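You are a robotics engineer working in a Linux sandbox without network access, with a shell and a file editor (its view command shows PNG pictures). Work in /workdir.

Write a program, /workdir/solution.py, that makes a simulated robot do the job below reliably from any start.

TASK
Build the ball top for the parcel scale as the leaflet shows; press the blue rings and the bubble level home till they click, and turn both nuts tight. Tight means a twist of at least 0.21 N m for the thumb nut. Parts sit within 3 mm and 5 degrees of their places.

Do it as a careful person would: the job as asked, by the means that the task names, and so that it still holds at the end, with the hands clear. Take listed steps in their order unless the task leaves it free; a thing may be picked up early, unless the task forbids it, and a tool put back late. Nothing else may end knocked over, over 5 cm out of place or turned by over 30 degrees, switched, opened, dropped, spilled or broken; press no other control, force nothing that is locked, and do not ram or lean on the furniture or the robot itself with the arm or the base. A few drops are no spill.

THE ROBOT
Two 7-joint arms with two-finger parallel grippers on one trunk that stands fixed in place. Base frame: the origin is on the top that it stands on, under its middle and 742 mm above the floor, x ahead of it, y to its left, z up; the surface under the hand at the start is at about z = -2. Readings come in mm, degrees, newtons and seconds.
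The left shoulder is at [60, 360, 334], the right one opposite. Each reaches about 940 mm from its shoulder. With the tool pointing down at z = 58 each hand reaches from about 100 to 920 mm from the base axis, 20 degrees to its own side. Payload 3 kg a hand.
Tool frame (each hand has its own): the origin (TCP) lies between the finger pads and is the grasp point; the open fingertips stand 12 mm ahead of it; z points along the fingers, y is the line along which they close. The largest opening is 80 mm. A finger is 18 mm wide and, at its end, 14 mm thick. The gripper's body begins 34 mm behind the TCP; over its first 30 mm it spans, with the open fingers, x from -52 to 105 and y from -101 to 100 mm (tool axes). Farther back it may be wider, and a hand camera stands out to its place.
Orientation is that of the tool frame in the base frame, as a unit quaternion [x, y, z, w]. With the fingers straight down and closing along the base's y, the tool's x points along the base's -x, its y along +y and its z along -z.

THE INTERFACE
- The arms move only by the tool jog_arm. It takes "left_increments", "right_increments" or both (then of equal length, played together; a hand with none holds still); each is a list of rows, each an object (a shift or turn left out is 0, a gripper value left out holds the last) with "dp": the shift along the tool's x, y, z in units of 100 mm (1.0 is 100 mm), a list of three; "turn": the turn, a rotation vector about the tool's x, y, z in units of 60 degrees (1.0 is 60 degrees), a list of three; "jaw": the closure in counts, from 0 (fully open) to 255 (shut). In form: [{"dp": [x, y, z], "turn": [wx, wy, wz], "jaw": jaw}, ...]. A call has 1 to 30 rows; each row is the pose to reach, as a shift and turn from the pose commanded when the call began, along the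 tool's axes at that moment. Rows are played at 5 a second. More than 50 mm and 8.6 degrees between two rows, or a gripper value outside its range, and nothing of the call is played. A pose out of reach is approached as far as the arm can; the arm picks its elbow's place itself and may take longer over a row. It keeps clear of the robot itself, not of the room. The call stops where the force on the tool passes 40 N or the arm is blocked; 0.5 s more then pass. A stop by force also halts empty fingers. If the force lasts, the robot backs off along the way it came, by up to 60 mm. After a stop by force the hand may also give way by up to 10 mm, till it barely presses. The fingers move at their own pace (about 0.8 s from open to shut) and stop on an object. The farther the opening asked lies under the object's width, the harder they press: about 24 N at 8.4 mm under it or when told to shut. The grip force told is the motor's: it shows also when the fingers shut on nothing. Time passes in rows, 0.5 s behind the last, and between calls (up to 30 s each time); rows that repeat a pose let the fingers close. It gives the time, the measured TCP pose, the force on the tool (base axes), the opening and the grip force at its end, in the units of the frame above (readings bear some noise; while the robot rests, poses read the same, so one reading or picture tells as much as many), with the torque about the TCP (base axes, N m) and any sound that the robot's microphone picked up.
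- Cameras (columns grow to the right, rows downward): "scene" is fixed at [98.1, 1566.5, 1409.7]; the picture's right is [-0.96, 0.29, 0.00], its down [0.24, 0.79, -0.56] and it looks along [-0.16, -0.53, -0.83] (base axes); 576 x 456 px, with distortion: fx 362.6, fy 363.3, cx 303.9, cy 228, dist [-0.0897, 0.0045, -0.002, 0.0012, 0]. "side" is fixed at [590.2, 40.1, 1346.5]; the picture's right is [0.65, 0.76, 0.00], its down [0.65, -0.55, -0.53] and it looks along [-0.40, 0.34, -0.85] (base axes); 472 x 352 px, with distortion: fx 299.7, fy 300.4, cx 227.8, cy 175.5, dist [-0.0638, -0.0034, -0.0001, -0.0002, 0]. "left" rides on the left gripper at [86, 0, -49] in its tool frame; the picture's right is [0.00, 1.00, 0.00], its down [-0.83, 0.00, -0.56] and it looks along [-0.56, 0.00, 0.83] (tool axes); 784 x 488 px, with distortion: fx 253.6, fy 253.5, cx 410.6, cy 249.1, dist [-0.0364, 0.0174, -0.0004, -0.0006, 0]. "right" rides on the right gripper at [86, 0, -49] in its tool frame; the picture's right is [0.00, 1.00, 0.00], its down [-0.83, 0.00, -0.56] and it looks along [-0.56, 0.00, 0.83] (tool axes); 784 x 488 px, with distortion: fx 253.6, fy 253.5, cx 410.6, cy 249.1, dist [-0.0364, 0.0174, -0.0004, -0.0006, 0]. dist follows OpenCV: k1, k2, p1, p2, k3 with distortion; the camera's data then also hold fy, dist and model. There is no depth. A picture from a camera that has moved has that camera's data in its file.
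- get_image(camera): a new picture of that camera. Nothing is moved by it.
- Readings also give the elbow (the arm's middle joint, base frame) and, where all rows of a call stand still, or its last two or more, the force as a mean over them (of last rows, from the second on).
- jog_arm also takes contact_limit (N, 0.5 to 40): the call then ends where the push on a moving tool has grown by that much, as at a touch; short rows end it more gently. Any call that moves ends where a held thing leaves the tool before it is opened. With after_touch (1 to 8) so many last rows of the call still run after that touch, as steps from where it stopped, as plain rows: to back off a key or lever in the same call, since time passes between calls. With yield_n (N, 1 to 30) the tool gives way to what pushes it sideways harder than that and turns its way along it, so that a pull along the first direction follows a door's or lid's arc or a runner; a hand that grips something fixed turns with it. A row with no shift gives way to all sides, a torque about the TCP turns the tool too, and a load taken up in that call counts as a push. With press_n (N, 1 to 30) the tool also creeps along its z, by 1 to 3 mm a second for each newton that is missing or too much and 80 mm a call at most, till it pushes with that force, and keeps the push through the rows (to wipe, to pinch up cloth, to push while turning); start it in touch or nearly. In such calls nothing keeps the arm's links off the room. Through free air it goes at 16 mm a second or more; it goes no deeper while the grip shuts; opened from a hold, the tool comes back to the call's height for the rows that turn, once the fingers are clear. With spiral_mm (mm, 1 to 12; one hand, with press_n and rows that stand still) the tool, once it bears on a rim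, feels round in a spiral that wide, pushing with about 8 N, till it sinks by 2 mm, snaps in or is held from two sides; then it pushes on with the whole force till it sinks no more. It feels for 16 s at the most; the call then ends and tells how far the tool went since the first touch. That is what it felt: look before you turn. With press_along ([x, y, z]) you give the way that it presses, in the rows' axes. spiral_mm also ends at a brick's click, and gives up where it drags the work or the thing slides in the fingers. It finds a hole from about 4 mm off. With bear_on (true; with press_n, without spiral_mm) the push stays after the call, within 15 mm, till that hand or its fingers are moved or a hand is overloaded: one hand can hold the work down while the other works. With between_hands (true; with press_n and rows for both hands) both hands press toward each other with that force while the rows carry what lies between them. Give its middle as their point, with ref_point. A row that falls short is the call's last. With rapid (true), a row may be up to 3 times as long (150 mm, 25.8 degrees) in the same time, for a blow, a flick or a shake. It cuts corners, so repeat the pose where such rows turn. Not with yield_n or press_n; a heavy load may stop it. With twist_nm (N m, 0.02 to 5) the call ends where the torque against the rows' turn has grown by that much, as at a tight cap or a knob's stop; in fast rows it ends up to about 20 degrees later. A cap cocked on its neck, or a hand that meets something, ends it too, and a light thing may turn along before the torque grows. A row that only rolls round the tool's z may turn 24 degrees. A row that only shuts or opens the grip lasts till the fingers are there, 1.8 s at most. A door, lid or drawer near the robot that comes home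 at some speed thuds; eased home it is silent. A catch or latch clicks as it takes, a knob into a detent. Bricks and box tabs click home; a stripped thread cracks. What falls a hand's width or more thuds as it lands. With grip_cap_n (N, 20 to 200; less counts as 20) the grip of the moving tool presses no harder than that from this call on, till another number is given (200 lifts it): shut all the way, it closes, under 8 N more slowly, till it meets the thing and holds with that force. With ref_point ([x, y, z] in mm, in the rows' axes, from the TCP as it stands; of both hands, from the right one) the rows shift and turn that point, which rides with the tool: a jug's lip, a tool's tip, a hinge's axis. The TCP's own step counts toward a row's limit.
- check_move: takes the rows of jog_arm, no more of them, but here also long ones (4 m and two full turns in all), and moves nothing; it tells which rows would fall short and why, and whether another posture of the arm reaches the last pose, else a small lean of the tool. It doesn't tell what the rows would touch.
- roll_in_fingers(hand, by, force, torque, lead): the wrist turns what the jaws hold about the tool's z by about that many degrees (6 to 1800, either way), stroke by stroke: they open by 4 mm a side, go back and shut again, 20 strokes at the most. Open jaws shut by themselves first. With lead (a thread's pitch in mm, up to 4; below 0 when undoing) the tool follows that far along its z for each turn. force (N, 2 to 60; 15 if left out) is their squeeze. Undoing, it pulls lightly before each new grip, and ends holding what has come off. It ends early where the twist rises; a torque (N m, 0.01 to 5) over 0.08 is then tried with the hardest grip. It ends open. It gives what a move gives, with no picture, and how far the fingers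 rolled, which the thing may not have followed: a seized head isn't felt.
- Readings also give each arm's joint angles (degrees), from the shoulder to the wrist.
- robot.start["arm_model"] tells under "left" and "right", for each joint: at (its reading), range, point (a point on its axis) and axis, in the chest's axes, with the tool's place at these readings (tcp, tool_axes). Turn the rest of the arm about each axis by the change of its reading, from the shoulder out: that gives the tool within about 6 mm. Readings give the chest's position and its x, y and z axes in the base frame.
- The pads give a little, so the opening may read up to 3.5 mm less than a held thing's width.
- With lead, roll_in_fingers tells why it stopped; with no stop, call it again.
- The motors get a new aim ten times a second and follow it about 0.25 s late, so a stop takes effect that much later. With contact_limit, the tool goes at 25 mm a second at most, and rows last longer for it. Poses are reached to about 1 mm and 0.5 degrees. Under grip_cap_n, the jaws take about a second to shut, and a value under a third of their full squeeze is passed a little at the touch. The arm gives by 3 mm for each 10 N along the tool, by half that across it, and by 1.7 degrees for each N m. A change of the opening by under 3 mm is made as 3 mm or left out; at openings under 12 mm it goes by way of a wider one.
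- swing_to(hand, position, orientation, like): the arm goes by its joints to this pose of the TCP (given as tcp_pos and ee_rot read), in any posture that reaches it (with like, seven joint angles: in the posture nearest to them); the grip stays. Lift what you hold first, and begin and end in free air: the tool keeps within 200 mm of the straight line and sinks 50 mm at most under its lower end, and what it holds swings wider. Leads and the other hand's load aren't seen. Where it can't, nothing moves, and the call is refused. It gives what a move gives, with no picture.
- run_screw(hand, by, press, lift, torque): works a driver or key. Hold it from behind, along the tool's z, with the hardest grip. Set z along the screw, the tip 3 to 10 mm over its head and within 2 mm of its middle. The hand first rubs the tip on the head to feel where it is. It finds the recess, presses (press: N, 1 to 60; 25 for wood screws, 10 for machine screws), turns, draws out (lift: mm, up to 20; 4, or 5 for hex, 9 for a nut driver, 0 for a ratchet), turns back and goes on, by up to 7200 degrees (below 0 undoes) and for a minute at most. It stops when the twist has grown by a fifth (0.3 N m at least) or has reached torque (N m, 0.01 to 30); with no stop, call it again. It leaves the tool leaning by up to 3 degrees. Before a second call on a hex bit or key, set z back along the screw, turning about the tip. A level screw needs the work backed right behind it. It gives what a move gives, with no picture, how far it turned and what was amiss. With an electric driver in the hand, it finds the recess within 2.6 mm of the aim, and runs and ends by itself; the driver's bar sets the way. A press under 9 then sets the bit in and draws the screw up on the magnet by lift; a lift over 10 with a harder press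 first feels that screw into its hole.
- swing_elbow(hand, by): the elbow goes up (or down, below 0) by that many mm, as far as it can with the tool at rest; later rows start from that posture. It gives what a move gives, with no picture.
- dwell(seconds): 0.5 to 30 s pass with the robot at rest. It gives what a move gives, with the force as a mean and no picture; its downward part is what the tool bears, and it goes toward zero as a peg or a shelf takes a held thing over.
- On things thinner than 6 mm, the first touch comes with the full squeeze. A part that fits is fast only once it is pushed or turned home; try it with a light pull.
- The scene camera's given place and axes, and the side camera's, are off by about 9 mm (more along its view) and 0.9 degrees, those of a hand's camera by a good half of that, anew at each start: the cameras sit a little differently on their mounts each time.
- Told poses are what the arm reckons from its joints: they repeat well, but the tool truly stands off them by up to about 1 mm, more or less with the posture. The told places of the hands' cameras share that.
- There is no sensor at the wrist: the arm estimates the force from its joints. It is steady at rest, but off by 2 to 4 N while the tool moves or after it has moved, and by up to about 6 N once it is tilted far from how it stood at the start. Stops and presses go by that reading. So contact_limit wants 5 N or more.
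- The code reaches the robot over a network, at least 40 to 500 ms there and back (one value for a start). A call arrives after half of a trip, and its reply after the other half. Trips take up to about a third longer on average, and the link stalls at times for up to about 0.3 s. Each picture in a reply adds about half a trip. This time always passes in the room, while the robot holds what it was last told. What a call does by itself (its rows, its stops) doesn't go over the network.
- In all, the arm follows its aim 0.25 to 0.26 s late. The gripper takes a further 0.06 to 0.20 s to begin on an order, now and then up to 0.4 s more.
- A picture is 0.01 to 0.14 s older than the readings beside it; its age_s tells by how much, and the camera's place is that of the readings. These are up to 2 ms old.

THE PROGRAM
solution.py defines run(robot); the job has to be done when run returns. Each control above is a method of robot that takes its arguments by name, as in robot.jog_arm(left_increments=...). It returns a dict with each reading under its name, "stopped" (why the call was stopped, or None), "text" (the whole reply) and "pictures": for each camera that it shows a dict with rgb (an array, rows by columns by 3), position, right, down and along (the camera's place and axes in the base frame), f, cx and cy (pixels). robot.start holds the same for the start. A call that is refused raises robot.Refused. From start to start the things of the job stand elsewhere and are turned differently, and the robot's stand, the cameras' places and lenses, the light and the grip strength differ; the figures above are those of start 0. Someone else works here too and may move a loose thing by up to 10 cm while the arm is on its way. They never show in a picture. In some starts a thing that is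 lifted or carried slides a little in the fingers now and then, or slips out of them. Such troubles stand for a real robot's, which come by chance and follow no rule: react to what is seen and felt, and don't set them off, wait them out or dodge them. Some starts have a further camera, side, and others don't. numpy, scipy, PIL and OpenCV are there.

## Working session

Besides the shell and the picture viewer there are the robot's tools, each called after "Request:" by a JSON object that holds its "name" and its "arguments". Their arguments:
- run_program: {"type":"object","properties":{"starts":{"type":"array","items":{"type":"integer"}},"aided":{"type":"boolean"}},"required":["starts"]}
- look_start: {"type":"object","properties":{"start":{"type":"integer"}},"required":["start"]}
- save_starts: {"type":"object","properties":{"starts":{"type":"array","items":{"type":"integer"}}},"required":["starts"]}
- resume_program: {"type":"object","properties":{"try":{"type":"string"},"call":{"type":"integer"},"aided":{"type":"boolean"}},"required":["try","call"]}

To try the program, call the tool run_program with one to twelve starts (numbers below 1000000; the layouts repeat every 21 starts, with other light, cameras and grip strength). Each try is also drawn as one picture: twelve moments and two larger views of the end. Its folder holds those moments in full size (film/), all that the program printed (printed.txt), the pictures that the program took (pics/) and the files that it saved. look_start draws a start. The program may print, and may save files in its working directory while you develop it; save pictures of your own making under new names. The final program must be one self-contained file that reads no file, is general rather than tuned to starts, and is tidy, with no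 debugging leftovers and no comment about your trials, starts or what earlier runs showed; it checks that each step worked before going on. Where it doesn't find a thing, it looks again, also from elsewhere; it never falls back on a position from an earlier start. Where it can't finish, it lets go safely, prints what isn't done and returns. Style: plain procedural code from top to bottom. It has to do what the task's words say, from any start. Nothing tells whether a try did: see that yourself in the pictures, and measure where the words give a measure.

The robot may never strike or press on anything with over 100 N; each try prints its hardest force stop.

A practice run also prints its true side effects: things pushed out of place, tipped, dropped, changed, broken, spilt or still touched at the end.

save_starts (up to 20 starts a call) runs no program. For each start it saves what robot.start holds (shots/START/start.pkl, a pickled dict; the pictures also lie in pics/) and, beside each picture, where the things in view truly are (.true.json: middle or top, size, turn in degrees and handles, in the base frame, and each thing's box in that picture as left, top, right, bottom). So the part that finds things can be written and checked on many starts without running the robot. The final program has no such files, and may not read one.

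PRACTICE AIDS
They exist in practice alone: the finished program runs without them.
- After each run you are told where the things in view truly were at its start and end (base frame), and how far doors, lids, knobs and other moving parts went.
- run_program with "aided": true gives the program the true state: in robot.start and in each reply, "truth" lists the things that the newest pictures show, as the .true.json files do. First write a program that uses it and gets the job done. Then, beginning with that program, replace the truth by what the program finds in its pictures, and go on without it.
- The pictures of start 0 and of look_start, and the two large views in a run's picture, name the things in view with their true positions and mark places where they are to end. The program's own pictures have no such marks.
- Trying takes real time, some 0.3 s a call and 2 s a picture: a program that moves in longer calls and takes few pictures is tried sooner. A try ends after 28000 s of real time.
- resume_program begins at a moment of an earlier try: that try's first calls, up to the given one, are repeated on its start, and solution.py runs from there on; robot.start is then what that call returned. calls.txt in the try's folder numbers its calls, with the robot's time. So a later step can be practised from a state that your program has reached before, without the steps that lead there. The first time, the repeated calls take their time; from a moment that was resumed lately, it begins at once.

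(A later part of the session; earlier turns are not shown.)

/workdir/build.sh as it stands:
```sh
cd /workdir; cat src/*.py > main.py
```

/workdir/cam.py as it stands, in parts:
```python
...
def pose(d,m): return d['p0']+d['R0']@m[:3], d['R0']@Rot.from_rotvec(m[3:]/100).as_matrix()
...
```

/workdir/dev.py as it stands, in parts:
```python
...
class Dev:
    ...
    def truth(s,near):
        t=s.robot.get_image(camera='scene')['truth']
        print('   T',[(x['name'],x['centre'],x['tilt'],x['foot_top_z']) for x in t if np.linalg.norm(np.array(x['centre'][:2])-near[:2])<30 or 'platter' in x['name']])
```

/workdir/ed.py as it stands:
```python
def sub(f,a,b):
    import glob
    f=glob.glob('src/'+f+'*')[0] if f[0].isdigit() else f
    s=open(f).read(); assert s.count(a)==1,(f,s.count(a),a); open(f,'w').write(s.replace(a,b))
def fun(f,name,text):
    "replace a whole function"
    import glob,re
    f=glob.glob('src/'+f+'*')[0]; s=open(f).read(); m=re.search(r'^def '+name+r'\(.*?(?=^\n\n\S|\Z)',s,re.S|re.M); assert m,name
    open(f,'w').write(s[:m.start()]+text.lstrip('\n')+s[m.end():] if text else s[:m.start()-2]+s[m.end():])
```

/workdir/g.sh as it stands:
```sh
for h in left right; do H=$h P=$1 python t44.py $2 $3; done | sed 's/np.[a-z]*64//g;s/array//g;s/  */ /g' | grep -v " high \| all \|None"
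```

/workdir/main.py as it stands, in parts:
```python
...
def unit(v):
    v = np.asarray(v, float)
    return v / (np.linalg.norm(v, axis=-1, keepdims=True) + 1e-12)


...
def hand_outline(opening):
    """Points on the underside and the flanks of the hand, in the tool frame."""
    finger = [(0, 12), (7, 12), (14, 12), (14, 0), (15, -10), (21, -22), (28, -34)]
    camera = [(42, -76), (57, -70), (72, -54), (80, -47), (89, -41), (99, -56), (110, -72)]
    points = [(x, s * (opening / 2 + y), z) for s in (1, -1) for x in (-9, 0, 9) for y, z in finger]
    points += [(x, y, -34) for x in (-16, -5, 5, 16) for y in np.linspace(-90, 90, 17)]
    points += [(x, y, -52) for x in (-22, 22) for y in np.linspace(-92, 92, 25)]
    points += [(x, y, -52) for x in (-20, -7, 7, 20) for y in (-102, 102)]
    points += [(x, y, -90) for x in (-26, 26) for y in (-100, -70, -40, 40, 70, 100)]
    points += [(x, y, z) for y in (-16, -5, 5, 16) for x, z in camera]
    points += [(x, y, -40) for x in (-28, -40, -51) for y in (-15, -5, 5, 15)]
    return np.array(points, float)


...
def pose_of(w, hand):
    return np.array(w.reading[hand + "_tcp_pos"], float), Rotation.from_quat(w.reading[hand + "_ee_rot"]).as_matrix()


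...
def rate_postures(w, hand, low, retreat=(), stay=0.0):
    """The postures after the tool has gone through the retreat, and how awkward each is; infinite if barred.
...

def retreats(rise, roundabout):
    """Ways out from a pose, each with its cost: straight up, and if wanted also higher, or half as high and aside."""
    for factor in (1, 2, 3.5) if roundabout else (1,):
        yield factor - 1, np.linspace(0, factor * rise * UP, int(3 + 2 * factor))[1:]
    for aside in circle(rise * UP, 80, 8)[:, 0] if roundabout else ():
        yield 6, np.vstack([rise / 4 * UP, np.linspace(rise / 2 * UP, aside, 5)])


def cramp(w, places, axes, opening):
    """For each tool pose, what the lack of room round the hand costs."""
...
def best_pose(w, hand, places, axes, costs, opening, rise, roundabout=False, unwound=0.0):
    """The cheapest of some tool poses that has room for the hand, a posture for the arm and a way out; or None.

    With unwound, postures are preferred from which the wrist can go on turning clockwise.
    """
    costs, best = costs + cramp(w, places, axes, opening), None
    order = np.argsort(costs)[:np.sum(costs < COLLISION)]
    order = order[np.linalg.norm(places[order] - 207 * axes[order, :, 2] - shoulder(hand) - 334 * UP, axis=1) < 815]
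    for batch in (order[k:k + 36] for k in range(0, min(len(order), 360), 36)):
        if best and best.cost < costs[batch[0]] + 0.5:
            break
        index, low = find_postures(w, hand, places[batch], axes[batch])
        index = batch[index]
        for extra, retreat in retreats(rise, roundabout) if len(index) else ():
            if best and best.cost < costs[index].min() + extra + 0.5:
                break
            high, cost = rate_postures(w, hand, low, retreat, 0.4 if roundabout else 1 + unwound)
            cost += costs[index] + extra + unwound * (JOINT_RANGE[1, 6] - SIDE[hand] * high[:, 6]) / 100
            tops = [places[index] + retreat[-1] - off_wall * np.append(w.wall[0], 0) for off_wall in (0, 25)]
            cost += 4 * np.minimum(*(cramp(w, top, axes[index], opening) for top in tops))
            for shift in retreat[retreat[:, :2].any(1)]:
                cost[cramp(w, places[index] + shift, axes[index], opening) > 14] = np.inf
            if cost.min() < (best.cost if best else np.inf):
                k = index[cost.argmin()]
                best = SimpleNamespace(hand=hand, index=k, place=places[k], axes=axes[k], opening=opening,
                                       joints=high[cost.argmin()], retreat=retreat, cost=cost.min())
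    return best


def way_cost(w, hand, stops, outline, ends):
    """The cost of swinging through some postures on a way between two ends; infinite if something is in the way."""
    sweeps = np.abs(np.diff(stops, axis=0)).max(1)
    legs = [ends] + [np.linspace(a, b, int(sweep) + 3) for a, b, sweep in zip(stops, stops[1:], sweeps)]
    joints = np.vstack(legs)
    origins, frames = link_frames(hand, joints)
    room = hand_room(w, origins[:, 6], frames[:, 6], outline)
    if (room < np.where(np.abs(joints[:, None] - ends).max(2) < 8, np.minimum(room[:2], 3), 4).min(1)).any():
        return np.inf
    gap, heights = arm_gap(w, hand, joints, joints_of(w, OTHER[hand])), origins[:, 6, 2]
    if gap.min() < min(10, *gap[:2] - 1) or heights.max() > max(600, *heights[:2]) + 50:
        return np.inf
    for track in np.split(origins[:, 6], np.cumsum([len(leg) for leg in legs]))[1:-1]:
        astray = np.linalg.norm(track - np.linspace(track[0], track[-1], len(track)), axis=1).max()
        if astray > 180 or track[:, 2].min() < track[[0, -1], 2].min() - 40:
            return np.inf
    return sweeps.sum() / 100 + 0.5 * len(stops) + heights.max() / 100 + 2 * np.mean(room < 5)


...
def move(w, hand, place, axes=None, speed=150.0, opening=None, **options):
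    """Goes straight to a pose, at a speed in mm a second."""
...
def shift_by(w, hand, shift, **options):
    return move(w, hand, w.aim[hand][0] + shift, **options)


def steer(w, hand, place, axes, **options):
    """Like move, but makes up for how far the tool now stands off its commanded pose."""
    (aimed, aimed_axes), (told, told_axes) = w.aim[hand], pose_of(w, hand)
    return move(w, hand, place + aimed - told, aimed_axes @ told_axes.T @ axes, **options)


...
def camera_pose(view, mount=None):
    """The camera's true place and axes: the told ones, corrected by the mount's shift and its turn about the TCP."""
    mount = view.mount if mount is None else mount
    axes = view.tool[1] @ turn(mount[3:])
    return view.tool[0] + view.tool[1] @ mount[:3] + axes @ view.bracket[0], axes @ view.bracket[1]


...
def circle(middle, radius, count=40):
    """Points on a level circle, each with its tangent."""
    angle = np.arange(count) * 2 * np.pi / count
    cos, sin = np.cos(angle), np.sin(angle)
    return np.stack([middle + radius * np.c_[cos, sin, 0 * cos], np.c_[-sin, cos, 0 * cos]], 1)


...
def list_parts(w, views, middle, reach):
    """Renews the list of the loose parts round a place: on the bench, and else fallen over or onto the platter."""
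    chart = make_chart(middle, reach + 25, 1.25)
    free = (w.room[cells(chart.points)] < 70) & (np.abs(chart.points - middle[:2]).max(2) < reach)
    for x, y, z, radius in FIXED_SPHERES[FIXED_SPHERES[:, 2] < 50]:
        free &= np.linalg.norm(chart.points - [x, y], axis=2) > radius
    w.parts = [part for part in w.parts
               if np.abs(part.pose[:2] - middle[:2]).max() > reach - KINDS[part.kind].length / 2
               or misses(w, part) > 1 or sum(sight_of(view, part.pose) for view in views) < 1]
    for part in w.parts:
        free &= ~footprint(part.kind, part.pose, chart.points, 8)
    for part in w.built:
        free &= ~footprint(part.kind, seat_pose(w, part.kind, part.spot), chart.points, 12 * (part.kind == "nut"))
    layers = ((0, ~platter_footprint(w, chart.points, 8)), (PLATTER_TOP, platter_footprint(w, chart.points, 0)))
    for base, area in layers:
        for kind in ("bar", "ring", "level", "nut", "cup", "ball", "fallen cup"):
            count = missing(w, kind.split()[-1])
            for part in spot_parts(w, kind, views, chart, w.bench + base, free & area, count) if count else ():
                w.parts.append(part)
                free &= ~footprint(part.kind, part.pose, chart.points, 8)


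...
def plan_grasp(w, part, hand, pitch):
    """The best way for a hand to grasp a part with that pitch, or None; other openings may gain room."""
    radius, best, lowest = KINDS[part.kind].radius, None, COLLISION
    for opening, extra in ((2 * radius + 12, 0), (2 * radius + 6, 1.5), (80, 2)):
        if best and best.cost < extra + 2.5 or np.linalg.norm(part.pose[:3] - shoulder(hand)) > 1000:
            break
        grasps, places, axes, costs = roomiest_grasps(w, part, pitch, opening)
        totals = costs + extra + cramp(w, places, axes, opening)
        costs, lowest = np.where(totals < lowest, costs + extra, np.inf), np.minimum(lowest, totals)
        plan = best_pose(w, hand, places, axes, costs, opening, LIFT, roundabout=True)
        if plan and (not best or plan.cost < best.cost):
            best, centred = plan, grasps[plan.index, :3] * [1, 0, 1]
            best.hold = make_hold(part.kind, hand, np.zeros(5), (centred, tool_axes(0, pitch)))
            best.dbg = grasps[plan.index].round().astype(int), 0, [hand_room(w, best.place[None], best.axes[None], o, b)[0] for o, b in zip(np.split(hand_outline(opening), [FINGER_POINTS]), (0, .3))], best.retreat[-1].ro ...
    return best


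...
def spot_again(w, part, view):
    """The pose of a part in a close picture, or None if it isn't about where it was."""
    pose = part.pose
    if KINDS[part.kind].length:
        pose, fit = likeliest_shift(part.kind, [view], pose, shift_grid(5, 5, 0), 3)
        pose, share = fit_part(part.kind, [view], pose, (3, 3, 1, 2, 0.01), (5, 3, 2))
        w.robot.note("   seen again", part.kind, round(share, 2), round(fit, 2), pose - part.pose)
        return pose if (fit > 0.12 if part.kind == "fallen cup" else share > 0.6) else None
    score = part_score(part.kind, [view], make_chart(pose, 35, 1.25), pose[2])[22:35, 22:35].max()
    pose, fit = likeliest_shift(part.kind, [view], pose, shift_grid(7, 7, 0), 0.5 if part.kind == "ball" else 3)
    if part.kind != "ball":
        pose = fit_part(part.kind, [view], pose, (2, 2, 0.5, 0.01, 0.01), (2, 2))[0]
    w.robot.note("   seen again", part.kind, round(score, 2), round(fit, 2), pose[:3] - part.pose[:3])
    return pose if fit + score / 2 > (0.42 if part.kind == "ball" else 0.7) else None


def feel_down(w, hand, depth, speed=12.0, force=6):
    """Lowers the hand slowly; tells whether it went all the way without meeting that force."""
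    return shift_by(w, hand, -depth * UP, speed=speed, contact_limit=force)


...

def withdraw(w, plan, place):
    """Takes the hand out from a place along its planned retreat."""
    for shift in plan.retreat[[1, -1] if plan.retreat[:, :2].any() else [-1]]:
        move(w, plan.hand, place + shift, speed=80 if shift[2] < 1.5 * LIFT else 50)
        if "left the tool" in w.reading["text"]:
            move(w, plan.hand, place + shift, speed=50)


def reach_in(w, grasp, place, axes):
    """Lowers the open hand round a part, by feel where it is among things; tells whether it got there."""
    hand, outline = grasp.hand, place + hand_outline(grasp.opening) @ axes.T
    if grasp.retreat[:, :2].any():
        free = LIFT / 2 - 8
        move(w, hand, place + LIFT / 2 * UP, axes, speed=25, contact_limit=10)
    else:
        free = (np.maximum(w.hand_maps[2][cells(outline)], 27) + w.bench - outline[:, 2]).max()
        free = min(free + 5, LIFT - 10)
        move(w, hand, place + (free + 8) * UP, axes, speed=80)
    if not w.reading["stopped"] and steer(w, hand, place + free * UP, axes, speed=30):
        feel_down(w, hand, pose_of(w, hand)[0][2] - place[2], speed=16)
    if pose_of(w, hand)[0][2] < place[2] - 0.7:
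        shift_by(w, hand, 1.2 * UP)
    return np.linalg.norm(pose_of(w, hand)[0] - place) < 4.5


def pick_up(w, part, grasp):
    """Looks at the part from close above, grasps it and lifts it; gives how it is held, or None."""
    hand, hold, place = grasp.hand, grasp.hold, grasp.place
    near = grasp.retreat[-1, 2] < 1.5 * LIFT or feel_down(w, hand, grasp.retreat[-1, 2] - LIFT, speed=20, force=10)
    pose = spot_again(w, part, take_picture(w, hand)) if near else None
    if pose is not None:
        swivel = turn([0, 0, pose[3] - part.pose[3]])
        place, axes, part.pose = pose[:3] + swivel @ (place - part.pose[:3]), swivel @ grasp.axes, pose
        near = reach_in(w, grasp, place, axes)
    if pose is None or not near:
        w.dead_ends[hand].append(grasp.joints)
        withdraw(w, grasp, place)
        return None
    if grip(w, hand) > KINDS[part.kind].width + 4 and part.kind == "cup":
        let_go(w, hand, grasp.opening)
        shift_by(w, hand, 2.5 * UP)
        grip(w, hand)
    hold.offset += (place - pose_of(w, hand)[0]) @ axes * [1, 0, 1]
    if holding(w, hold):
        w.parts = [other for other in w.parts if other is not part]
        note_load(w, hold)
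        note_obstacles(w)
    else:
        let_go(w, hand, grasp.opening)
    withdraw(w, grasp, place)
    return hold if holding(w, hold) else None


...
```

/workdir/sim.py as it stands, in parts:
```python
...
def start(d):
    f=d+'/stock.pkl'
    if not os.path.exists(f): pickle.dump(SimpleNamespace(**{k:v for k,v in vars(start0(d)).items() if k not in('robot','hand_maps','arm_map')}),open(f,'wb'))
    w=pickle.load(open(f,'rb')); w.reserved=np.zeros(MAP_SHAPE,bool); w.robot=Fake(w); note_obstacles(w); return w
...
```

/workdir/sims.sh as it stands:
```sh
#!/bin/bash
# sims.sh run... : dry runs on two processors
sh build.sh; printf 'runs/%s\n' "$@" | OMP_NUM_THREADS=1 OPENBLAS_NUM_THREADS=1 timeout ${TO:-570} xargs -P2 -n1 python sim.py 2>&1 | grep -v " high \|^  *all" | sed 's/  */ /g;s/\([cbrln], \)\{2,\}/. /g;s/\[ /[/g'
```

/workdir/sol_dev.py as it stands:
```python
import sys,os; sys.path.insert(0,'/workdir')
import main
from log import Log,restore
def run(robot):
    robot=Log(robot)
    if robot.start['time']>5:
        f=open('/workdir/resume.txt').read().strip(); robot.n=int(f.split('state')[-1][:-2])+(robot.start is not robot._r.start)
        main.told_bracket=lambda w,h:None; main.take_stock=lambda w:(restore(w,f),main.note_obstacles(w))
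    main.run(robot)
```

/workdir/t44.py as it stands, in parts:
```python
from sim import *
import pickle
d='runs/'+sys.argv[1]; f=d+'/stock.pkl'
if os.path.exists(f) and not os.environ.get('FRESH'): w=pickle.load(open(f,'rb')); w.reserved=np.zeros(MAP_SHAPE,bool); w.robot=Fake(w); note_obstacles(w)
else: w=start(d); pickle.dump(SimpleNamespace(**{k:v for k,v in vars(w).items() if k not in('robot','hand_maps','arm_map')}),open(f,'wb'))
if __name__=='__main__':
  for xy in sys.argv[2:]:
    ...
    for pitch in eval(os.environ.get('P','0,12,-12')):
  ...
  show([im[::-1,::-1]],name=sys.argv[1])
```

```bash
cd /workdir && python - <<'E'
from ed import *
sub('20','''    points += [(x, y, -52) for x in (-20, -7, 7, 20) for y in (-102, 102)]
    points += [(x, y, -90) for x in (-26, 26) for y in (-100, -70, -40, 40, 70, 100)]
    points += [(x, y, z) for y in (-16, -5, 5, 16) for x, z in camera]
''','''    points += [(x, y, z) for x in (-13, -4, 4, 13) for y in (-101, 101) for z in (-50, -90)]
    points += [(x, y, -90) for x in (-26, 26) for y in (-90, -65, -40, 40, 65, 90)]
    points += [(x, y, z) for y in (-13, -4, 4, 13) for x, z in camera]
''')
E
sh build.sh; sh g.sh 0,-6,6,12,-12 032_start47 644,43;  sh g.sh 0,-6,6,12,-12 030_start51 629,100; sh g.sh 0,-6,6,12,-12 029_start15 611,47; for a in "032_start47 644,43" "030_start51 629,100" "029_start15 611,47"; do P=0 python t44.py $a >/dev/null; done; python -c "
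import cv2,numpy as np
cv2.imwrite('v/a.png',np.hstack([cv2.imread(f'v/{r}.png') for r in '032_start47 030_start51 029_start15'.split()]))"
```

```text
ring 0 0.3s ((14.1), 80, ([ 0, 11, 16, 0, 132]), 0, [(4), (2)], ([ 0., 0., 280.]), ([ 22., 22., 9., 95., -4., 63., -196.]))
ring -6 0.3s ((26.7), 80, ([ 4, 11, 16, 0, 132]), 0, [(4), (1)], ([ 0., 0., 280.]), ([ 24., 25., 7., 89., -5., 72., -196.]))
ring 6 0.6s ((17.6), 80, ([ -3, 14, 16, 1, 130]), 0, [(4), (2)], ([ 0., 0., 280.]), ([ 12., 20., 19., 101., -4., 55., -198.]))
ring 12 0.3s ((21.0), 52.0, ([ 3, 0, 17, 0, 232]), 0, [(5), (1)], ([ 0., 0., 280.]), ([ 34., 22., -3., 96., -12., 62., -91.]))
ring 0 0.4s ((13.4), 80, ([ 0, 11, 16, 0, 132]), 0, [(4), (2)], ([ 0., 0., 280.]), ([ 34., 29., 0., 84., 0., 67., -98.]))
ring -6 0.3s ((26.2), 80, ([ 4, 11, 16, 0, 132]), 0, [(4), (1)], ([ 0., 0., 280.]), ([ 36., 30., -3., 83., 8., 69., -102.]))
ring 6 0.5s ((14.0), 80, ([ 0, 14, 16, 0, 128]), 0, [(4), (2)], ([ 0., 0., 280.]), ([ 36., 28., -1., 85., -6., 67., -90.]))
ring 12 0.3s ((22.4), 52.0, ([ 3, 0, 17, 0, 232]), 0, [(5), (1)], ([ 0., 0., 280.]), ([ 17., 25., 19., 95., -5., 50., -195.]))
nut 0 0.6s ((11.3), 41.0, ([-1, 0, 18, -5, 30]), 0, [(5), (2)], ([ 0., 0., 280.]), ([ 24., 13., -0., 109., 4., 54., 52.]))
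nut -6 0.5s ((8.4), 41.0, ([ 0, 3, 19, 0, 27]), 0, [(5), (2)], ([ 0., 0., 80.]), ([ 33., 32., -8., 114., -1., 30., 54.]))
nut 6 0.6s ((13.7), 80, ([ 0, 10, 19, -3, 201]), 0, [(5), (2)], ([ 0., 0., 280.]), ([ 26., 16., 1., 105., -8., 58., -128.]))
nut 12 0.5s ((10.2), 41.0, ([ 0, 0, 20, -5, 200]), 0, [(5), (2)], ([ 0., 0., 280.]), ([ 27., 13., 1., 109., -15., 54., -125.]))
nut -12 0.5s ((8.9), 41.0, ([ 0, 2, 20, 0, 23]), 0, [(5), (2)], ([ 0., 0., 280.]), ([ 30., 12., -4., 112., -11., 49., 56.]))
nut 0 0.5s ((11.0), 35.0, ([ 0, 0, 18, -1, 96]), 0, [(5), (2)], ([ 0., 0., 280.]), ([ 48., 36., -12., 74., 7., 70., -61.]))
nut -6 0.4s ((8.7), 41.0, ([ -1, 0, 19, 0, 100]), 0, [(5), (3)], ([ 0., 0., 280.]), ([-98., -73., 89., 72., 80., 96., -91.]))
nut 6 0.4s ((17.2), 80, ([ 0, -22, 19, 0, 280]), 0, [(4), (2)], ([ 0., 0., 280.]), ([ 51., 31., -16., 83., 15., 65., 112.]))
nut 12 0.5s ((13.2), 80, ([ 0, 7, 20, 0, 198]), 0, [(4), (2)], ([ 0., 0., 280.]), ([ 52., 29., -16., 88., 4., 52., -161.]))
nut -12 0.4s ((9.0), 41.0, ([ 0, 2, 20, 0, 23]), 0, [(5), (2)], ([ 0., 0., 280.]), ([ 57., 30., -21., 88., 9., 52., 12.]))
ring 0 0.5s ((11.5), 80, ([ 0, -17, 16, 0, 279]), 0, [(3), (3)], ([ 0., 0., 280.]), ([ 31., 15., 0., 106., 0., 60., -51.]))
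ring -6 0.4s ((14.7), 80, ([ 0, -17, 16, 0, 278]), 0, [(3), (2)], ([ 0., 0., 280.]), ([ 28., 13., 2., 109., 5., 54., -56.]))
ring 6 0.5s ((9.6), 52.0, ([ 0, 3, 17, 0, 22]), 0, [(5), (2)], ([ 0., 0., 280.]), ([27., 19., 1., 99., 5., 66., 48.]))
ring -12 0.3s ((21.7), 80, ([ 4, -17, 19, 3, 277]), 0, [(2), (2)], ([ 0., 0., 280.]), ([ 30., 11., -1., 114., 11., 47., -62.]))
ring 0 0.5s ((11.5), 80, ([ 0, 17, 16, 0, 22]), 0, [(4), (3)], ([ 0., 0., 280.]), ([44., 27., -8., 87., 4., 66., 14.]))
ring -6 0.4s ((14.7), 80, ([ 0, 17, 16, 1, 22]), 0, [(4), (2)], ([ 0., 0., 280.]), ([46., 24., -9., 94., 3., 57., 14.]))
ring 6 0.5s ((10.1), 52.0, ([ 0, 3, 17, 0, 22]), 0, [(5), (2)], ([ 0., 0., 280.]), ([ 47., 31., -14., 80., 9., 75., 10.]))
ring -12 0.3s ((23.0), 80, ([ 1, 15, 17, 0, 25]), 0, [(4), (1)], ([ 0., 0., 280.]), ([ 46., 21., -9., 100., 1., 47., 12.]))Traceback (most recent call last):
  File "/workdir/t44.py", line 9, in <module>
    for pitch in eval(os.environ.get('P','0,12,-12')):
                 ~~~~^^^^^^^^^^^^^^^^^^^^^^^^^^^^^^^^
TypeError: 'int' object is not iterable
Traceback (most recent call last):
  File "/workdir/t44.py", line 9, in <module>
    for pitch in eval(os.environ.get('P','0,12,-12')):
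                 ~~~~^^^^^^^^^^^^^^^^^^^^^^^^^^^^^^^^
TypeError: 'int' object is not iterable
Traceback (most recent call last):
  File "/workdir/t44.py", line 9, in <module>
    for pitch in eval(os.environ.get('P','0,12,-12')):
                 ~~~~^^^^^^^^^^^^^^^^^^^^^^^^^^^^^^^^
TypeError: 'int' object is not iterable
```

View /workdir/v/a.png

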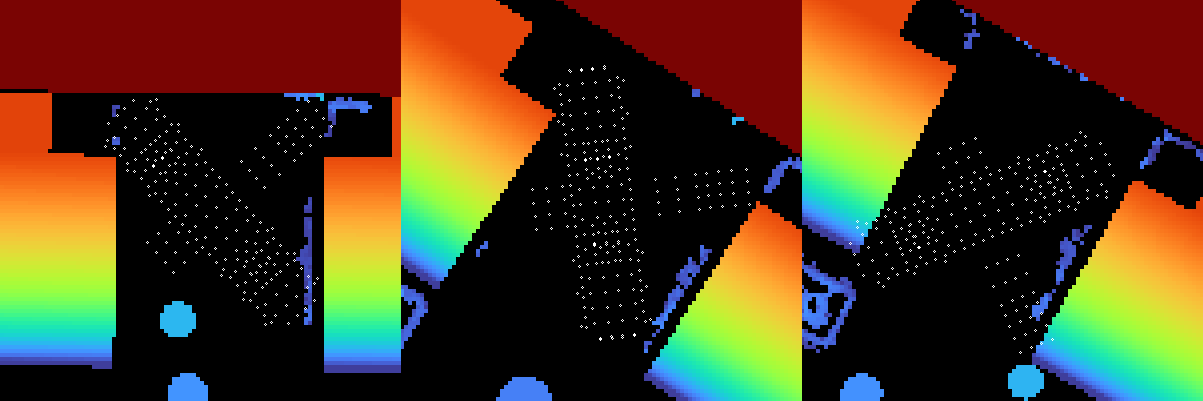

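```bash
cd /workdir && python - <<'E'
from ed import *
fun('20','retreats','''
def retreats(w, rise, roundabout):
    """Ways out from a pose, each as its cost, how high it goes straight up and where it then ends."""
    yield 0, rise, rise * UP
    for factor in (2, 3.5) if roundabout else ():
        yield factor - 1, factor * rise, np.append(-30 * w.wall[0], factor * rise)
    for aside in circle(rise * UP, 80, 8)[:, 0] if roundabout else ():
        yield 6, rise / 2, aside
''')
sub('20','''        for extra, retreat in retreats(rise, roundabout) if len(index) else ():
            if best and best.cost < costs[index].min() + extra + 0.5:
                break
            high, cost = rate_postures(w, hand, low, retreat, 0.4 if roundabout else 1 + unwound)
            cost += costs[index] + extra + unwound * (JOINT_RANGE[1, 6] - SIDE[hand] * high[:, 6]) / 100
            tops = [places[index] + retreat[-1] - off_wall * np.append(w.wall[0], 0) for off_wall in (0, 25)]
            cost += 4 * np.minimum(*(cramp(w, top, axes[index], opening) for top in tops))
            for shift in retreat[retreat[:, :2].any(1)]:
                cost[cramp(w, places[index] + shift, axes[index], opening) > 14] = np.inf
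''','''        for extra, lift, out in retreats(w, rise, roundabout) if len(index) else ():
            if best and best.cost < costs[index].min() + extra + 0.5:
                break
            upward, onward = np.linspace(0, lift * UP, int(3 + lift / 40))[1:], np.linspace(lift * UP, out, 5)[1:]
            retreat = np.vstack([upward, onward]) if extra else upward
            high, cost = rate_postures(w, hand, low, retreat, 0.4 if roundabout else 1 + unwound)
            cost += costs[index] + extra + unwound * (JOINT_RANGE[1, 6] - SIDE[hand] * high[:, 6]) / 100
            cost += 4 * cramp(w, places[index] + out, axes[index], opening)
            for shift in onward if extra else ():
                cost[cramp(w, places[index] + shift, axes[index], opening) > 14] = np.inf
''')
sub('20','joints=high[cost.argmin()], retreat=retreat, cost=cost.min())','joints=high[cost.argmin()], lift=lift, out=out, cost=cost.min())')
sub('20','''    if (room < np.where(''','''    if not room[1] or (room < np.where(''')
sub('70','best.retreat[-1].round()','best.out.round()')
fun('70','withdraw','''
def withdraw(w, plan):
    """Takes the hand out along its planned retreat."""
    corner = np.append(w.aim[plan.hand][0][:2], max(plan.place[2] + plan.lift, w.aim[plan.hand][0][2]))
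    for place in (corner, plan.place + plan.out)[:1 + plan.out[:2].any()]:
        move(w, plan.hand, place, speed=80 if plan.lift <= LIFT else 40)
        if "left the tool" in w.reading["text"]:
            move(w, plan.hand, place, speed=40)
''')
sub('70','''    if grasp.retreat[:, :2].any():
        free = LIFT / 2 - 8
        move(w, hand, place + LIFT / 2 * UP, axes, speed=25, contact_limit=10)
''','''    if grasp.lift < LIFT:
        free = grasp.lift - 8
        move(w, hand, place + grasp.lift * UP, axes, speed=25, contact_limit=10)
''')
sub('70','''    near = grasp.retreat[-1, 2] < 1.5 * LIFT or feel_down(w, hand, grasp.retreat[-1, 2] - LIFT, speed=20, force=10)
''','''    near = grasp.lift <= LIFT or enter_gap(w, grasp)
''')
sub('70','''def pick_up(w, part, grasp):''','''def enter_gap(w, grasp):
    """Takes the hand down between tall things by feel, clear of the wall if it touches that; tells whether it did."""
    hand, top = grasp.hand, grasp.place + grasp.lift * UP
    if not steer(w, hand, top, grasp.axes, speed=8, contact_limit=10):
        shift_by(w, hand, np.append(-1.5 * w.wall[0], 0))
    return np.linalg.norm(pose_of(w, hand)[0] - top) < 7 and feel_down(w, hand, grasp.lift - LIFT, speed=16, force=12)


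def pick_up(w, part, grasp):''')
import re,glob
for f in glob.glob('src/*.py'):
    s=open(f).read(); open(f,'w').write(re.sub(r'withdraw\(w, (\w+), [\w.]+\)',r'withdraw(w, \1)',s))
E
grep -n "retreat" src/[3-9]*.py; grep -n "withdraw" src/*.py | cut -c1-90
```

```text
src/70_pick.py:144:    """Brings the open hand to the top of a plan's retreat; tells whether it got there."""
src/70_pick.py:187:    """Takes the hand out along its planned retreat."""
src/70_pick.py:186:def withdraw(w, plan):
src/70_pick.py:231:        withdraw(w, grasp)
src/70_pick.py:244:    withdraw(w, grasp)
src/70_pick.py:282:    withdraw(w, plan)
src/70_pick.py:319:        withdraw(w, plan)
src/80_place.py:233:    withdraw(w, plan)
```

```bash
cd /workdir && python - <<'E'
from ed import *
sub('20','''    for factor in (2, 3.5) if roundabout else ():
        yield factor - 1, factor * rise, np.append(-30 * w.wall[0], factor * rise)
''','''    for factor, off_wall in product((2, 3.5), (0, 30)) if roundabout else ():
        yield factor - 1 + off_wall / 100, factor * rise, np.append(-off_wall * w.wall[0], factor * rise)
''')
sub('70','''    return pose if fit + score / 2 > (0.42 if part.kind == "ball" else 0.7) else None
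''','''    sight = unit(pose[:3] - camera_pose(view)[0])
    grazing = sight[2] > -0.5
    if grazing:
        pose[:2] -= unit(sight[:2]) * (unit(sight[:2]) @ (pose - part.pose)[:2])
    return pose if fit + score / 2 > (0.42 if part.kind == "ball" or grazing else 0.7) else None
''')
sub('70','''"""The pose of a part in a close picture, or None if it isn't about where it was."""''','''"""The pose of a part in a close picture, or None if it isn't about where it was.

    A grazing view can't tell how far off the part is, so that is left as it was.
    """''')
E
sed -i 's/best.retreat\[-1\]/best.out/' t5*.py; rm -f runs/*/stock.pkl.tmp; bash sims.sh 032_start47 032_start58 032_start30 030_start51 | sed 's/SHIFT [^]]*\] \[[^S]*\] \[[0-9. ]*\], //g'
```

```text
032_start58 172s . cup[209 482]l c12 p12 o50 [0 0 39 0 350] r55 [0 0 80], . ring[115 30]l c15 p12 o52 [0 2 17 0 338] r43 [0 0 80], ring[117 217]r c15 p-12 o52 [0 0 17 0 100] r55 [80 0 80], level[61 508]l c22 p-12 o32 [0 0 27 0 250] r54 [80 0 80], . nut[141 277]r c43 p-36 RELAY o41 [-6 2 23 0 128] r43 [80 0 80], nut[154 174]r c11 o41 [0 0 18 0 40] r55 [80 0 80] OK
032_start47 254s ring[386 118]l c10 RELAY o52 [0 0 16 0 192] r55 [0 0 80], ring[172 139]r c14 RELAY o52 [0 0 16 0 120] r55 [0 0 80], nut[369 200]l c10 RELAY o41 [0 0 18 0 320] r55 [0 0 80], ball[267 59]l c10 RELAY o37 [0 0 18 0 340] r55 [0 0 80], ball[361 33]l c10 RELAY o37 [0 0 18 0 190] r55 [0 0 80], . cup[141 522]l c10 p-12 o50 [0 0 39 0 290] r55 [0 0 80], . ring[644 43]l c14 o80 [0 10 16 0 131] r42 [-30 0 280], ring[46 194]l c12 p-12 o52 [0 0 19 0 77] r54 [0 0 80], . n OK
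030_start51 36s . cup[876 579]l c39 p46 RELAY o44 [0 0 40 4 142] r22 [0 0 280], . b UNFINISHED no ball is in sight and in reach [('ball', array([64., 279.]))]
032_start30 393s cup[434 464]l c11 p-24 o50 [0 0 40 0 280] r54 [0 0 80], cup[243 397]l c10 p-12 o50 [0 0 39 0 153] r55 [0 0 80], cup[32 183]l c11 p-12 o50 [0 0 39 0 120] r55 [0 0 80], NOWAY left [58. -3. -4. 162. 33. 22. -110.] [144. 7. -60. 160. -157. -30. 3.], cup[32 183]l c11 p12 o50 [0 0 39 0 312] r55 [0 0 80], NOWAY left [118. 4. -35. 160. -160. -28. -163.] [-12. -38. 81. 166. 51. 48. -55.], c, cup[227 310]r c14 p-24 o50 [0 0 40 0 166] r35 [0 0 80], cup[168 378]l c43 p60 RELAY o80 [3 0 39 -1 10] r44 [57 -57 80], . ball[112 45]r c13 p12 o37 [0 0 19 0 344] r33 [0 0 80], ball[333 226]l c12 o31 [0 0 18 1 8] r13 [0 0 80], . ring[91 -29]l c28 p-12 o80 [-2 17 20 -1 183] r33 [0 0 80], ring[29 -82]l c31 p-24 RELAY o52 [0 0 18 1 122] r32 [80 0 80], r, level[142 463]l c30 p-12 o80 [0 24 27 0 260] r54 [-57 57 80], NOWAY left [65. -2. -0. 160. 4. 34. -173.] [-19. 11. -62. 160. -160. -28. -21.], level[142 463]l c40 p53 RELAY o32 [1 3 30 1 8] r42 [0 0 80], l, bar[343 375]l c13 o32 [72 0 22 0 0] r55 [0 0 80], nut[211 -166]r c10 o41 [0 0 18 0 170] r55 [0 0 80], nut[598 -50]r c12 o41 [0 -3 18 4 138] r43 [-29 -6 280] OK
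```

```bash
cd /workdir && python - <<'E'
from ed import *
sub('60','''        free &= np.linalg.norm(chart.points - [x, y], axis=2) > radius
''','''        free &= np.linalg.norm(chart.points - [x, y], axis=2) > radius + 24
''')
E
sh build.sh; python - <<'E'
from sim import *
w=start('runs/030_start51'); print([(p.pose[:2].round(),round(p.score,2)) for p in w.parts if p.kind=='ball']); print([t['centre'] for t in truth(51) if t['name']=='steel ball'])
os.remove('runs/030_start51/stock.pkl'); w=start('runs/030_start51'); print([(p.pose[:2].round(),round(p.score,2)) for p in w.parts if p.kind=='ball'])
E
```

```text
[(array([452., 320.]), np.float32(0.99)), (array([335., 401.]), np.float32(0.99)), (array([351., 510.]), np.float32(0.98)), (array([636., 482.]), np.float32(0.9)), (array([ 64., 279.]), np.float32(0.88))]
[[636.0, 483.0, 3.0], [352.0, 510.0, 3.0], [335.0, 402.0, 3.0], [576.0, 310.0, 9.0], [451.0, 320.0, 3.0]]
[(array([452., 320.]), np.float32(0.99)), (array([335., 401.]), np.float32(0.99)), (array([351., 510.]), np.float32(0.98)), (array([636., 482.]), np.float32(0.9)), (array([577., 310.]), np.float32(0.87))]
```

```bash
cd /workdir && sh build.sh && cp sol_dev.py solution.py
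```

```text
(no output)
```

Request:
{"name": "run_program", "arguments": {"starts": [68,79,30,9,36,34], "aided": true}}

```text
start 68: the program ran to its end; ended at 1821 s after 1088 calls; force stops 1, the hardest at 40 N; side effects: none; picture: runs/036_start68/film.png
truly, at the start (base frame, mm): ball top platter middle [271.0, 380.0, 28.0], turned 91.0 degrees; ball cup middle [212.0, 581.0, 11.0], turned -165.0 degrees; steel ball middle [470.0, 367.0, 12.0], turned 142.0 degrees; ball cup middle [415.0, 548.0, 11.0], turned -174.0 degrees; ball cup middle [140.0, 522.0, 11.0], turned 124.0 degrees; steel ball middle [553.0, 61.0, 7.0], turned -39.0 degrees; ball cup middle [308.0, 554.0, 11.0], turned 55.0 degrees; steel ball middle [360.0, 34.0, 7.0], turned -174.0 degrees; ball cup middle [571.0, 609.0, 11.0], turned -126.0 degrees; steel ball middle [440.0, -25.0, 7.0], turned 149.0 degrees; stop bar middle [474.0, 534.0, 8.0], turned -93.0 degrees; retaining ring middle [102.0, 65.0, 0.0], turned 65.0 degrees; retaining ring middle [46.0, 194.0, 0.0], turned -95.0 degrees; retaining ring middle [171.0, 139.0, 0.0], turned -19.0 degrees; retaining ring middle [642.0, 44.0, 0.0], turned 35.0 degrees; retaining ring middle [385.0, 119.0, 0.0], turned 79.0 degrees
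truly, at the end (base frame, mm): ball top platter middle [317.0, 226.0, 28.0], turned 92.0 degrees; steel ball middle [325.0, 227.0, 33.0], turned -146.0 degrees; ball cup middle [294.0, 305.0, 21.0], turned -43.0 degrees; steel ball middle [301.0, 146.0, 33.0], turned 33.0 degrees; steel ball middle [366.0, 309.0, 33.0], turned -33.0 degrees; steel ball middle [294.0, 305.0, 33.0], turned 27.0 degrees; ball cup middle [325.0, 226.0, 21.0], turned -33.0 degrees; steel ball middle [373.0, 148.0, 33.0], turned -157.0 degrees; stop bar middle [248.0, 223.0, 38.0], turned -88.0 degrees; retaining ring middle [325.0, 226.0, 34.0], turned 72.0 degrees; retaining ring middle [373.0, 148.0, 34.0], turned 117.0 degrees; retaining ring middle [294.0, 305.0, 34.0], turned -49.0 degrees; retaining ring middle [366.0, 308.0, 34.0], turned -47.0 degrees; retaining ring middle [301.0, 146.0, 34.0], turned 18.0 degrees; bubble level middle [380.0, 229.0, 25.0], turned 30.0 degrees; thumb nut middle [517.0, 604.0, 3.0], turned -105.0 degrees
Not finished: the nut wouldn't go in. Not fitted: 1 x nut

start 79: the program ran to its end; ended at 1510 s after 768 calls; force stops 1, the hardest at 40 N; side effects: none; picture: runs/036_start79/film.png
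truly, at the start (base frame, mm): ball top platter middle [329.0, 298.0, 29.0], turned -90.0 degrees; ball cup middle [209.0, 483.0, 12.0], turned 95.0 degrees; steel ball middle [416.0, 517.0, 8.0], turned 82.0 degrees; ball cup middle [294.0, 557.0, 12.0], turned -155.0 degrees; steel ball middle [502.0, 205.0, 8.0], turned 96.0 degrees; ball cup middle [201.0, 636.0, 12.0], turned -165.0 degrees; steel ball middle [465.0, 324.0, 14.0], turned -35.0 degrees; ball cup middle [362.0, 565.0, 12.0], turned -104.0 degrees; steel ball middle [314.0, 102.0, 8.0], turned -13.0 degrees; ball cup middle [554.0, 573.0, 12.0], turned 57.0 degrees; steel ball middle [310.0, 51.0, 8.0], turned -6.0 degrees; stop bar middle [459.0, 478.0, 9.0], turned -93.0 degrees; retaining ring middle [117.0, 216.0, 1.0], turned -87.0 degrees; retaining ring middle [257.0, 21.0, 1.0], turned 170.0 degrees; retaining ring middle [114.0, 29.0, 1.0], turned -26.0 degrees; retaining ring middle [409.0, -1.0, 1.0], turned 161.0 degrees
truly, at the end (base frame, mm): ball top platter middle [329.0, 298.0, 29.0], turned -90.0 degrees; ball cup middle [276.0, 219.0, 22.0], turned -46.0 degrees; steel ball middle [321.0, 299.0, 34.0], turned 128.0 degrees; steel ball middle [275.0, 219.0, 34.0], turned 171.0 degrees; steel ball middle [278.0, 379.0, 34.0], turned 136.0 degrees; ball cup middle [321.0, 299.0, 22.0], turned 102.0 degrees; steel ball middle [350.0, 378.0, 34.0], turned 146.0 degrees; ball cup middle [349.0, 219.0, 22.0], turned 45.0 degrees; steel ball middle [349.0, 219.0, 34.0], turned -71.0 degrees; stop bar middle [399.0, 297.0, 39.0], turned -91.0 degrees; retaining ring middle [276.0, 219.0, 35.0], turned 16.0 degrees; retaining ring middle [350.0, 378.0, 35.0], turned -122.0 degrees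; retaining ring middle [278.0, 379.0, 35.0], turned 82.0 degrees; retaining ring middle [349.0, 219.0, 35.0], turned -160.0 degrees; retaining ring middle [321.0, 299.0, 35.0], turned -103.0 degrees; bubble level middle [266.0, 299.0, 26.0], turned 154.0 degrees
The ball top is built.

start 30: the program ran to its end; ended at 1203 s after 595 calls; force stops 1, the hardest at 40 N; side effects: none; picture: runs/036_start30/film.png
truly, at the start (base frame, mm): ball top platter middle [244.0, 140.0, 31.0], turned -84.0 degrees; ball cup middle [243.0, 398.0, 13.0], turned -151.0 degrees; steel ball middle [332.0, 225.0, 10.0], turned -154.0 degrees; ball cup middle [169.0, 378.0, 13.0], turned 8.0 degrees; steel ball middle [112.0, 44.0, 10.0], turned 67.0 degrees; ball cup middle [435.0, 464.0, 13.0], turned -54.0 degrees; steel ball middle [177.0, -45.0, 10.0], turned 129.0 degrees; ball cup middle [227.0, 310.0, 13.0], turned 171.0 degrees; steel ball middle [412.0, 61.0, 16.0], turned 103.0 degrees; ball cup middle [32.0, 183.0, 13.0], turned -85.0 degrees; steel ball middle [317.0, -20.0, 10.0], turned -3.0 degrees; stop bar middle [343.0, 375.0, 10.0], turned -77.0 degrees; retaining ring middle [98.0, 110.0, 3.0], turned 147.0 degrees; retaining ring middle [28.0, -82.0, 3.0], turned 149.0 degrees; retaining ring middle [449.0, -118.0, 3.0], turned -29.0 degrees; retaining ring middle [234.0, -52.0, 3.0], turned 107.0 degrees
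truly, at the end (base frame, mm): ball top platter middle [244.0, 140.0, 31.0], turned -84.0 degrees; ball cup middle [272.0, 63.0, 23.0], turned -104.0 degrees; steel ball middle [184.0, 214.0, 36.0], turned 91.0 degrees; ball cup middle [200.0, 54.0, 23.0], turned 158.0 degrees; steel ball middle [112.0, 44.0, 10.0], turned 67.0 degrees; ball cup middle [255.0, 221.0, 23.0], turned -173.0 degrees; steel ball middle [236.0, 140.0, 36.0], turned -175.0 degrees; ball cup middle [184.0, 214.0, 23.0], turned 128.0 degrees; steel ball middle [271.0, 63.0, 36.0], turned 61.0 degrees; ball cup middle [236.0, 139.0, 23.0], turned -109.0 degrees; steel ball middle [255.0, 222.0, 36.0], turned -53.0 degrees; stop bar middle [343.0, 375.0, 10.0], turned -77.0 degrees; retaining ring middle [98.0, 110.0, 3.0], turned 147.0 degrees; retaining ring middle [28.0, -82.0, 3.0], turned 149.0 degrees; retaining ring middle [449.0, -118.0, 3.0], turned -29.0 degrees; retaining ring middle [234.0, -52.0, 3.0], turned 107.0 degrees
Not finished: the ball wouldn't go in. Not fitted: 1 x ball, 5 x ring, 1 x level, 1 x bar, 2 x nut

start 9: the program ran to its end; ended at 1065 s after 599 calls; force stops 3, the hardest at 50 N; side effects: none; picture: runs/036_start9/film.png
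truly, at the start (base frame, mm): ball top platter middle [512.0, 485.0, 28.0], turned -129.0 degrees; ball cup middle [694.0, 668.0, 10.0], turned 164.0 degrees; steel ball middle [636.0, 483.0, 7.0], turned 161.0 degrees; ball cup middle [627.0, 706.0, 10.0], turned -37.0 degrees; steel ball middle [351.0, 510.0, 7.0], turned 22.0 degrees; ball cup middle [877.0, 579.0, 10.0], turned -99.0 degrees; steel ball middle [335.0, 402.0, 7.0], turned 84.0 degrees; ball cup middle [621.0, 618.0, 10.0], turned 126.0 degrees; steel ball middle [576.0, 310.0, 13.0], turned 58.0 degrees; ball cup middle [393.0, 666.0, 10.0], turned -130.0 degrees; steel ball middle [451.0, 321.0, 7.0], turned -48.0 degrees; stop bar middle [748.0, 581.0, 7.0], turned -122.0 degrees; retaining ring middle [388.0, 567.0, 0.0], turned 102.0 degrees; retaining ring middle [203.0, 480.0, 0.0], turned 104.0 degrees; retaining ring middle [476.0, 157.0, 0.0], turned -74.0 degrees; retaining ring middle [370.0, 356.0, 0.0], turned 62.0 degrees
truly, at the end (base frame, mm): ball top platter middle [512.0, 485.0, 28.0], turned -129.0 degrees; ball cup middle [522.0, 580.0, 20.0], turned 25.0 degrees; steel ball middle [421.0, 456.0, 33.0], turned 40.0 degrees; ball cup middle [477.0, 410.0, 20.0], turned -107.0 degrees; steel ball middle [506.0, 491.0, 33.0], turned -8.0 degrees; ball cup middle [422.0, 456.0, 20.0], turned -22.0 degrees; steel ball middle [578.0, 535.0, 33.0], turned 132.0 degrees; ball cup middle [506.0, 491.0, 20.0], turned 96.0 degrees; steel ball middle [522.0, 580.0, 33.0], turned 148.0 degrees; ball cup middle [578.0, 534.0, 20.0], turned 14.0 degrees; steel ball middle [477.0, 410.0, 33.0], turned -18.0 degrees; stop bar middle [567.0, 442.0, 37.0], turned -129.0 degrees;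 retaining ring middle [578.0, 534.0, 33.0], turned -117.0 degrees; retaining ring middle [422.0, 456.0, 33.0], turned 24.0 degrees; retaining ring middle [506.0, 491.0, 33.0], turned -74.0 degrees; retaining ring middle [477.0, 410.0, 33.0], turned -45.0 degrees
The ball top is built.

start 36: the program ran to its end; ended at 1041 s after 588 calls; force stops 2, the hardest at 49 N; side effects: none; picture: runs/036_start36/film.png
truly, at the start (base frame, mm): ball top platter middle [491.0, 444.0, 30.0], turned -120.0 degrees; ball cup middle [412.0, 698.0, 12.0], turned 72.0 degrees; steel ball middle [694.0, 638.0, 9.0], turned 142.0 degrees; ball cup middle [451.0, 817.0, 12.0], turned -48.0 degrees; steel ball middle [663.0, 360.0, 9.0], turned 151.0 degrees; ball cup middle [647.0, 679.0, 12.0], turned -149.0 degrees; steel ball middle [437.0, 228.0, 9.0], turned 89.0 degrees; ball cup middle [580.0, 688.0, 12.0], turned -32.0 degrees; steel ball middle [476.0, 31.0, 9.0], turned -4.0 degrees; ball cup middle [654.0, 563.0, 12.0], turned 164.0 degrees; steel ball middle [287.0, 228.0, 9.0], turned -25.0 degrees; stop bar middle [728.0, 573.0, 9.0], turned -116.0 degrees; retaining ring middle [308.0, 423.0, 2.0], turned -160.0 degrees; retaining ring middle [210.0, 241.0, 2.0], turned 28.0 degrees; retaining ring middle [384.0, 565.0, 2.0], turned 10.0 degrees; retaining ring middle [611.0, 48.0, 2.0], turned -130.0 degrees
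truly, at the end (base frame, mm): ball top platter middle [491.0, 444.0, 30.0], turned -121.0 degrees; ball cup middle [468.0, 366.0, 22.0], turned -39.0 degrees; steel ball middle [468.0, 365.0, 35.0], turned 82.0 degrees; ball cup middle [549.0, 503.0, 22.0], turned 21.0 degrees; steel ball middle [407.0, 402.0, 35.0], turned 19.0 degrees; ball cup middle [484.0, 449.0, 22.0], turned 151.0 degrees; ball cup middle [487.0, 540.0, 22.0], turned 137.0 degrees; steel ball middle [487.0, 540.0, 35.0], turned -140.0 degrees; ball cup middle [406.0, 402.0, 22.0], turned -86.0 degrees; steel ball middle [484.0, 449.0, 35.0], turned 144.0 degrees; stop bar middle [551.0, 410.0, 39.0], turned -121.0 degrees; retaining ring middle [484.0, 449.0, 35.0], turned -20.0 degrees; retaining ring middle [487.0, 540.0, 35.0], turned -42.0 degrees; retaining ring middle [468.0, 366.0, 35.0], turned -91.0 degrees; retaining ring middle [406.0, 402.0, 35.0], turned 96.0 degrees; retaining ring middle [549.0, 503.0, 35.0], turned -25.0 degrees
The ball top is built.

start 34: the program ran to its end; ended at 1158 s after 685 calls; force stops 2, the hardest at 50 N; side effects: none; picture: runs/036_start34/film.png
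truly, at the start (base frame, mm): ball top platter middle [343.0, 33.0, 25.0], turned -99.0 degrees; ball cup middle [316.0, 307.0, 7.0], turned -40.0 degrees; steel ball middle [240.0, 153.0, 4.0], turned -51.0 degrees; ball cup middle [238.0, 299.0, 7.0], turned 160.0 degrees; steel ball middle [437.0, 245.0, 4.0], turned 163.0 degrees; ball cup middle [168.0, -25.0, 7.0], turned -105.0 degrees; steel ball middle [361.0, -146.0, 4.0], turned 80.0 degrees; ball cup middle [371.0, 198.0, 7.0], turned 133.0 degrees; steel ball middle [466.0, -248.0, 4.0], turned 127.0 degrees; ball cup middle [308.0, 371.0, 7.0], turned -12.0 degrees; steel ball middle [434.0, -179.0, 10.0], turned 78.0 degrees; stop bar middle [544.0, 184.0, 4.0], turned -100.0 degrees; retaining ring middle [177.0, -100.0, -3.0], turned 34.0 degrees; retaining ring middle [121.0, -198.0, -3.0], turned 164.0 degrees; retaining ring middle [301.0, -156.0, -3.0], turned 68.0 degrees; retaining ring middle [230.0, -193.0, -3.0], turned -21.0 degrees
truly, at the end (base frame, mm): ball top platter middle [342.0, 34.0, 25.0], turned -99.0 degrees; ball cup middle [375.0, 110.0, 17.0], turned -72.0 degrees; steel ball middle [304.0, 121.0, 30.0], turned -90.0 degrees; ball cup middle [304.0, 121.0, 17.0], turned -100.0 degrees; steel ball middle [349.0, -49.0, 30.0], turned 67.0 degrees; ball cup middle [334.0, 35.0, 17.0], turned -129.0 degrees; steel ball middle [278.0, -37.0, 30.0], turned 95.0 degrees; ball cup middle [349.0, -49.0, 17.0], turned 22.0 degrees; steel ball middle [375.0, 110.0, 30.0], turned -14.0 degrees; ball cup middle [279.0, -37.0, 17.0], turned -28.0 degrees; steel ball middle [335.0, 35.0, 30.0], turned 45.0 degrees; stop bar middle [411.0, 23.0, 34.0], turned 81.0 degrees; retaining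 ring middle [349.0, -49.0, 30.0], turned 140.0 degrees; retaining ring middle [279.0, -37.0, 30.0], turned -175.0 degrees; retaining ring middle [375.0, 110.0, 30.0], turned 27.0 degrees; retaining ring middle [304.0, 121.0, 30.0], turned -111.0 degrees
The ball top is built.
```

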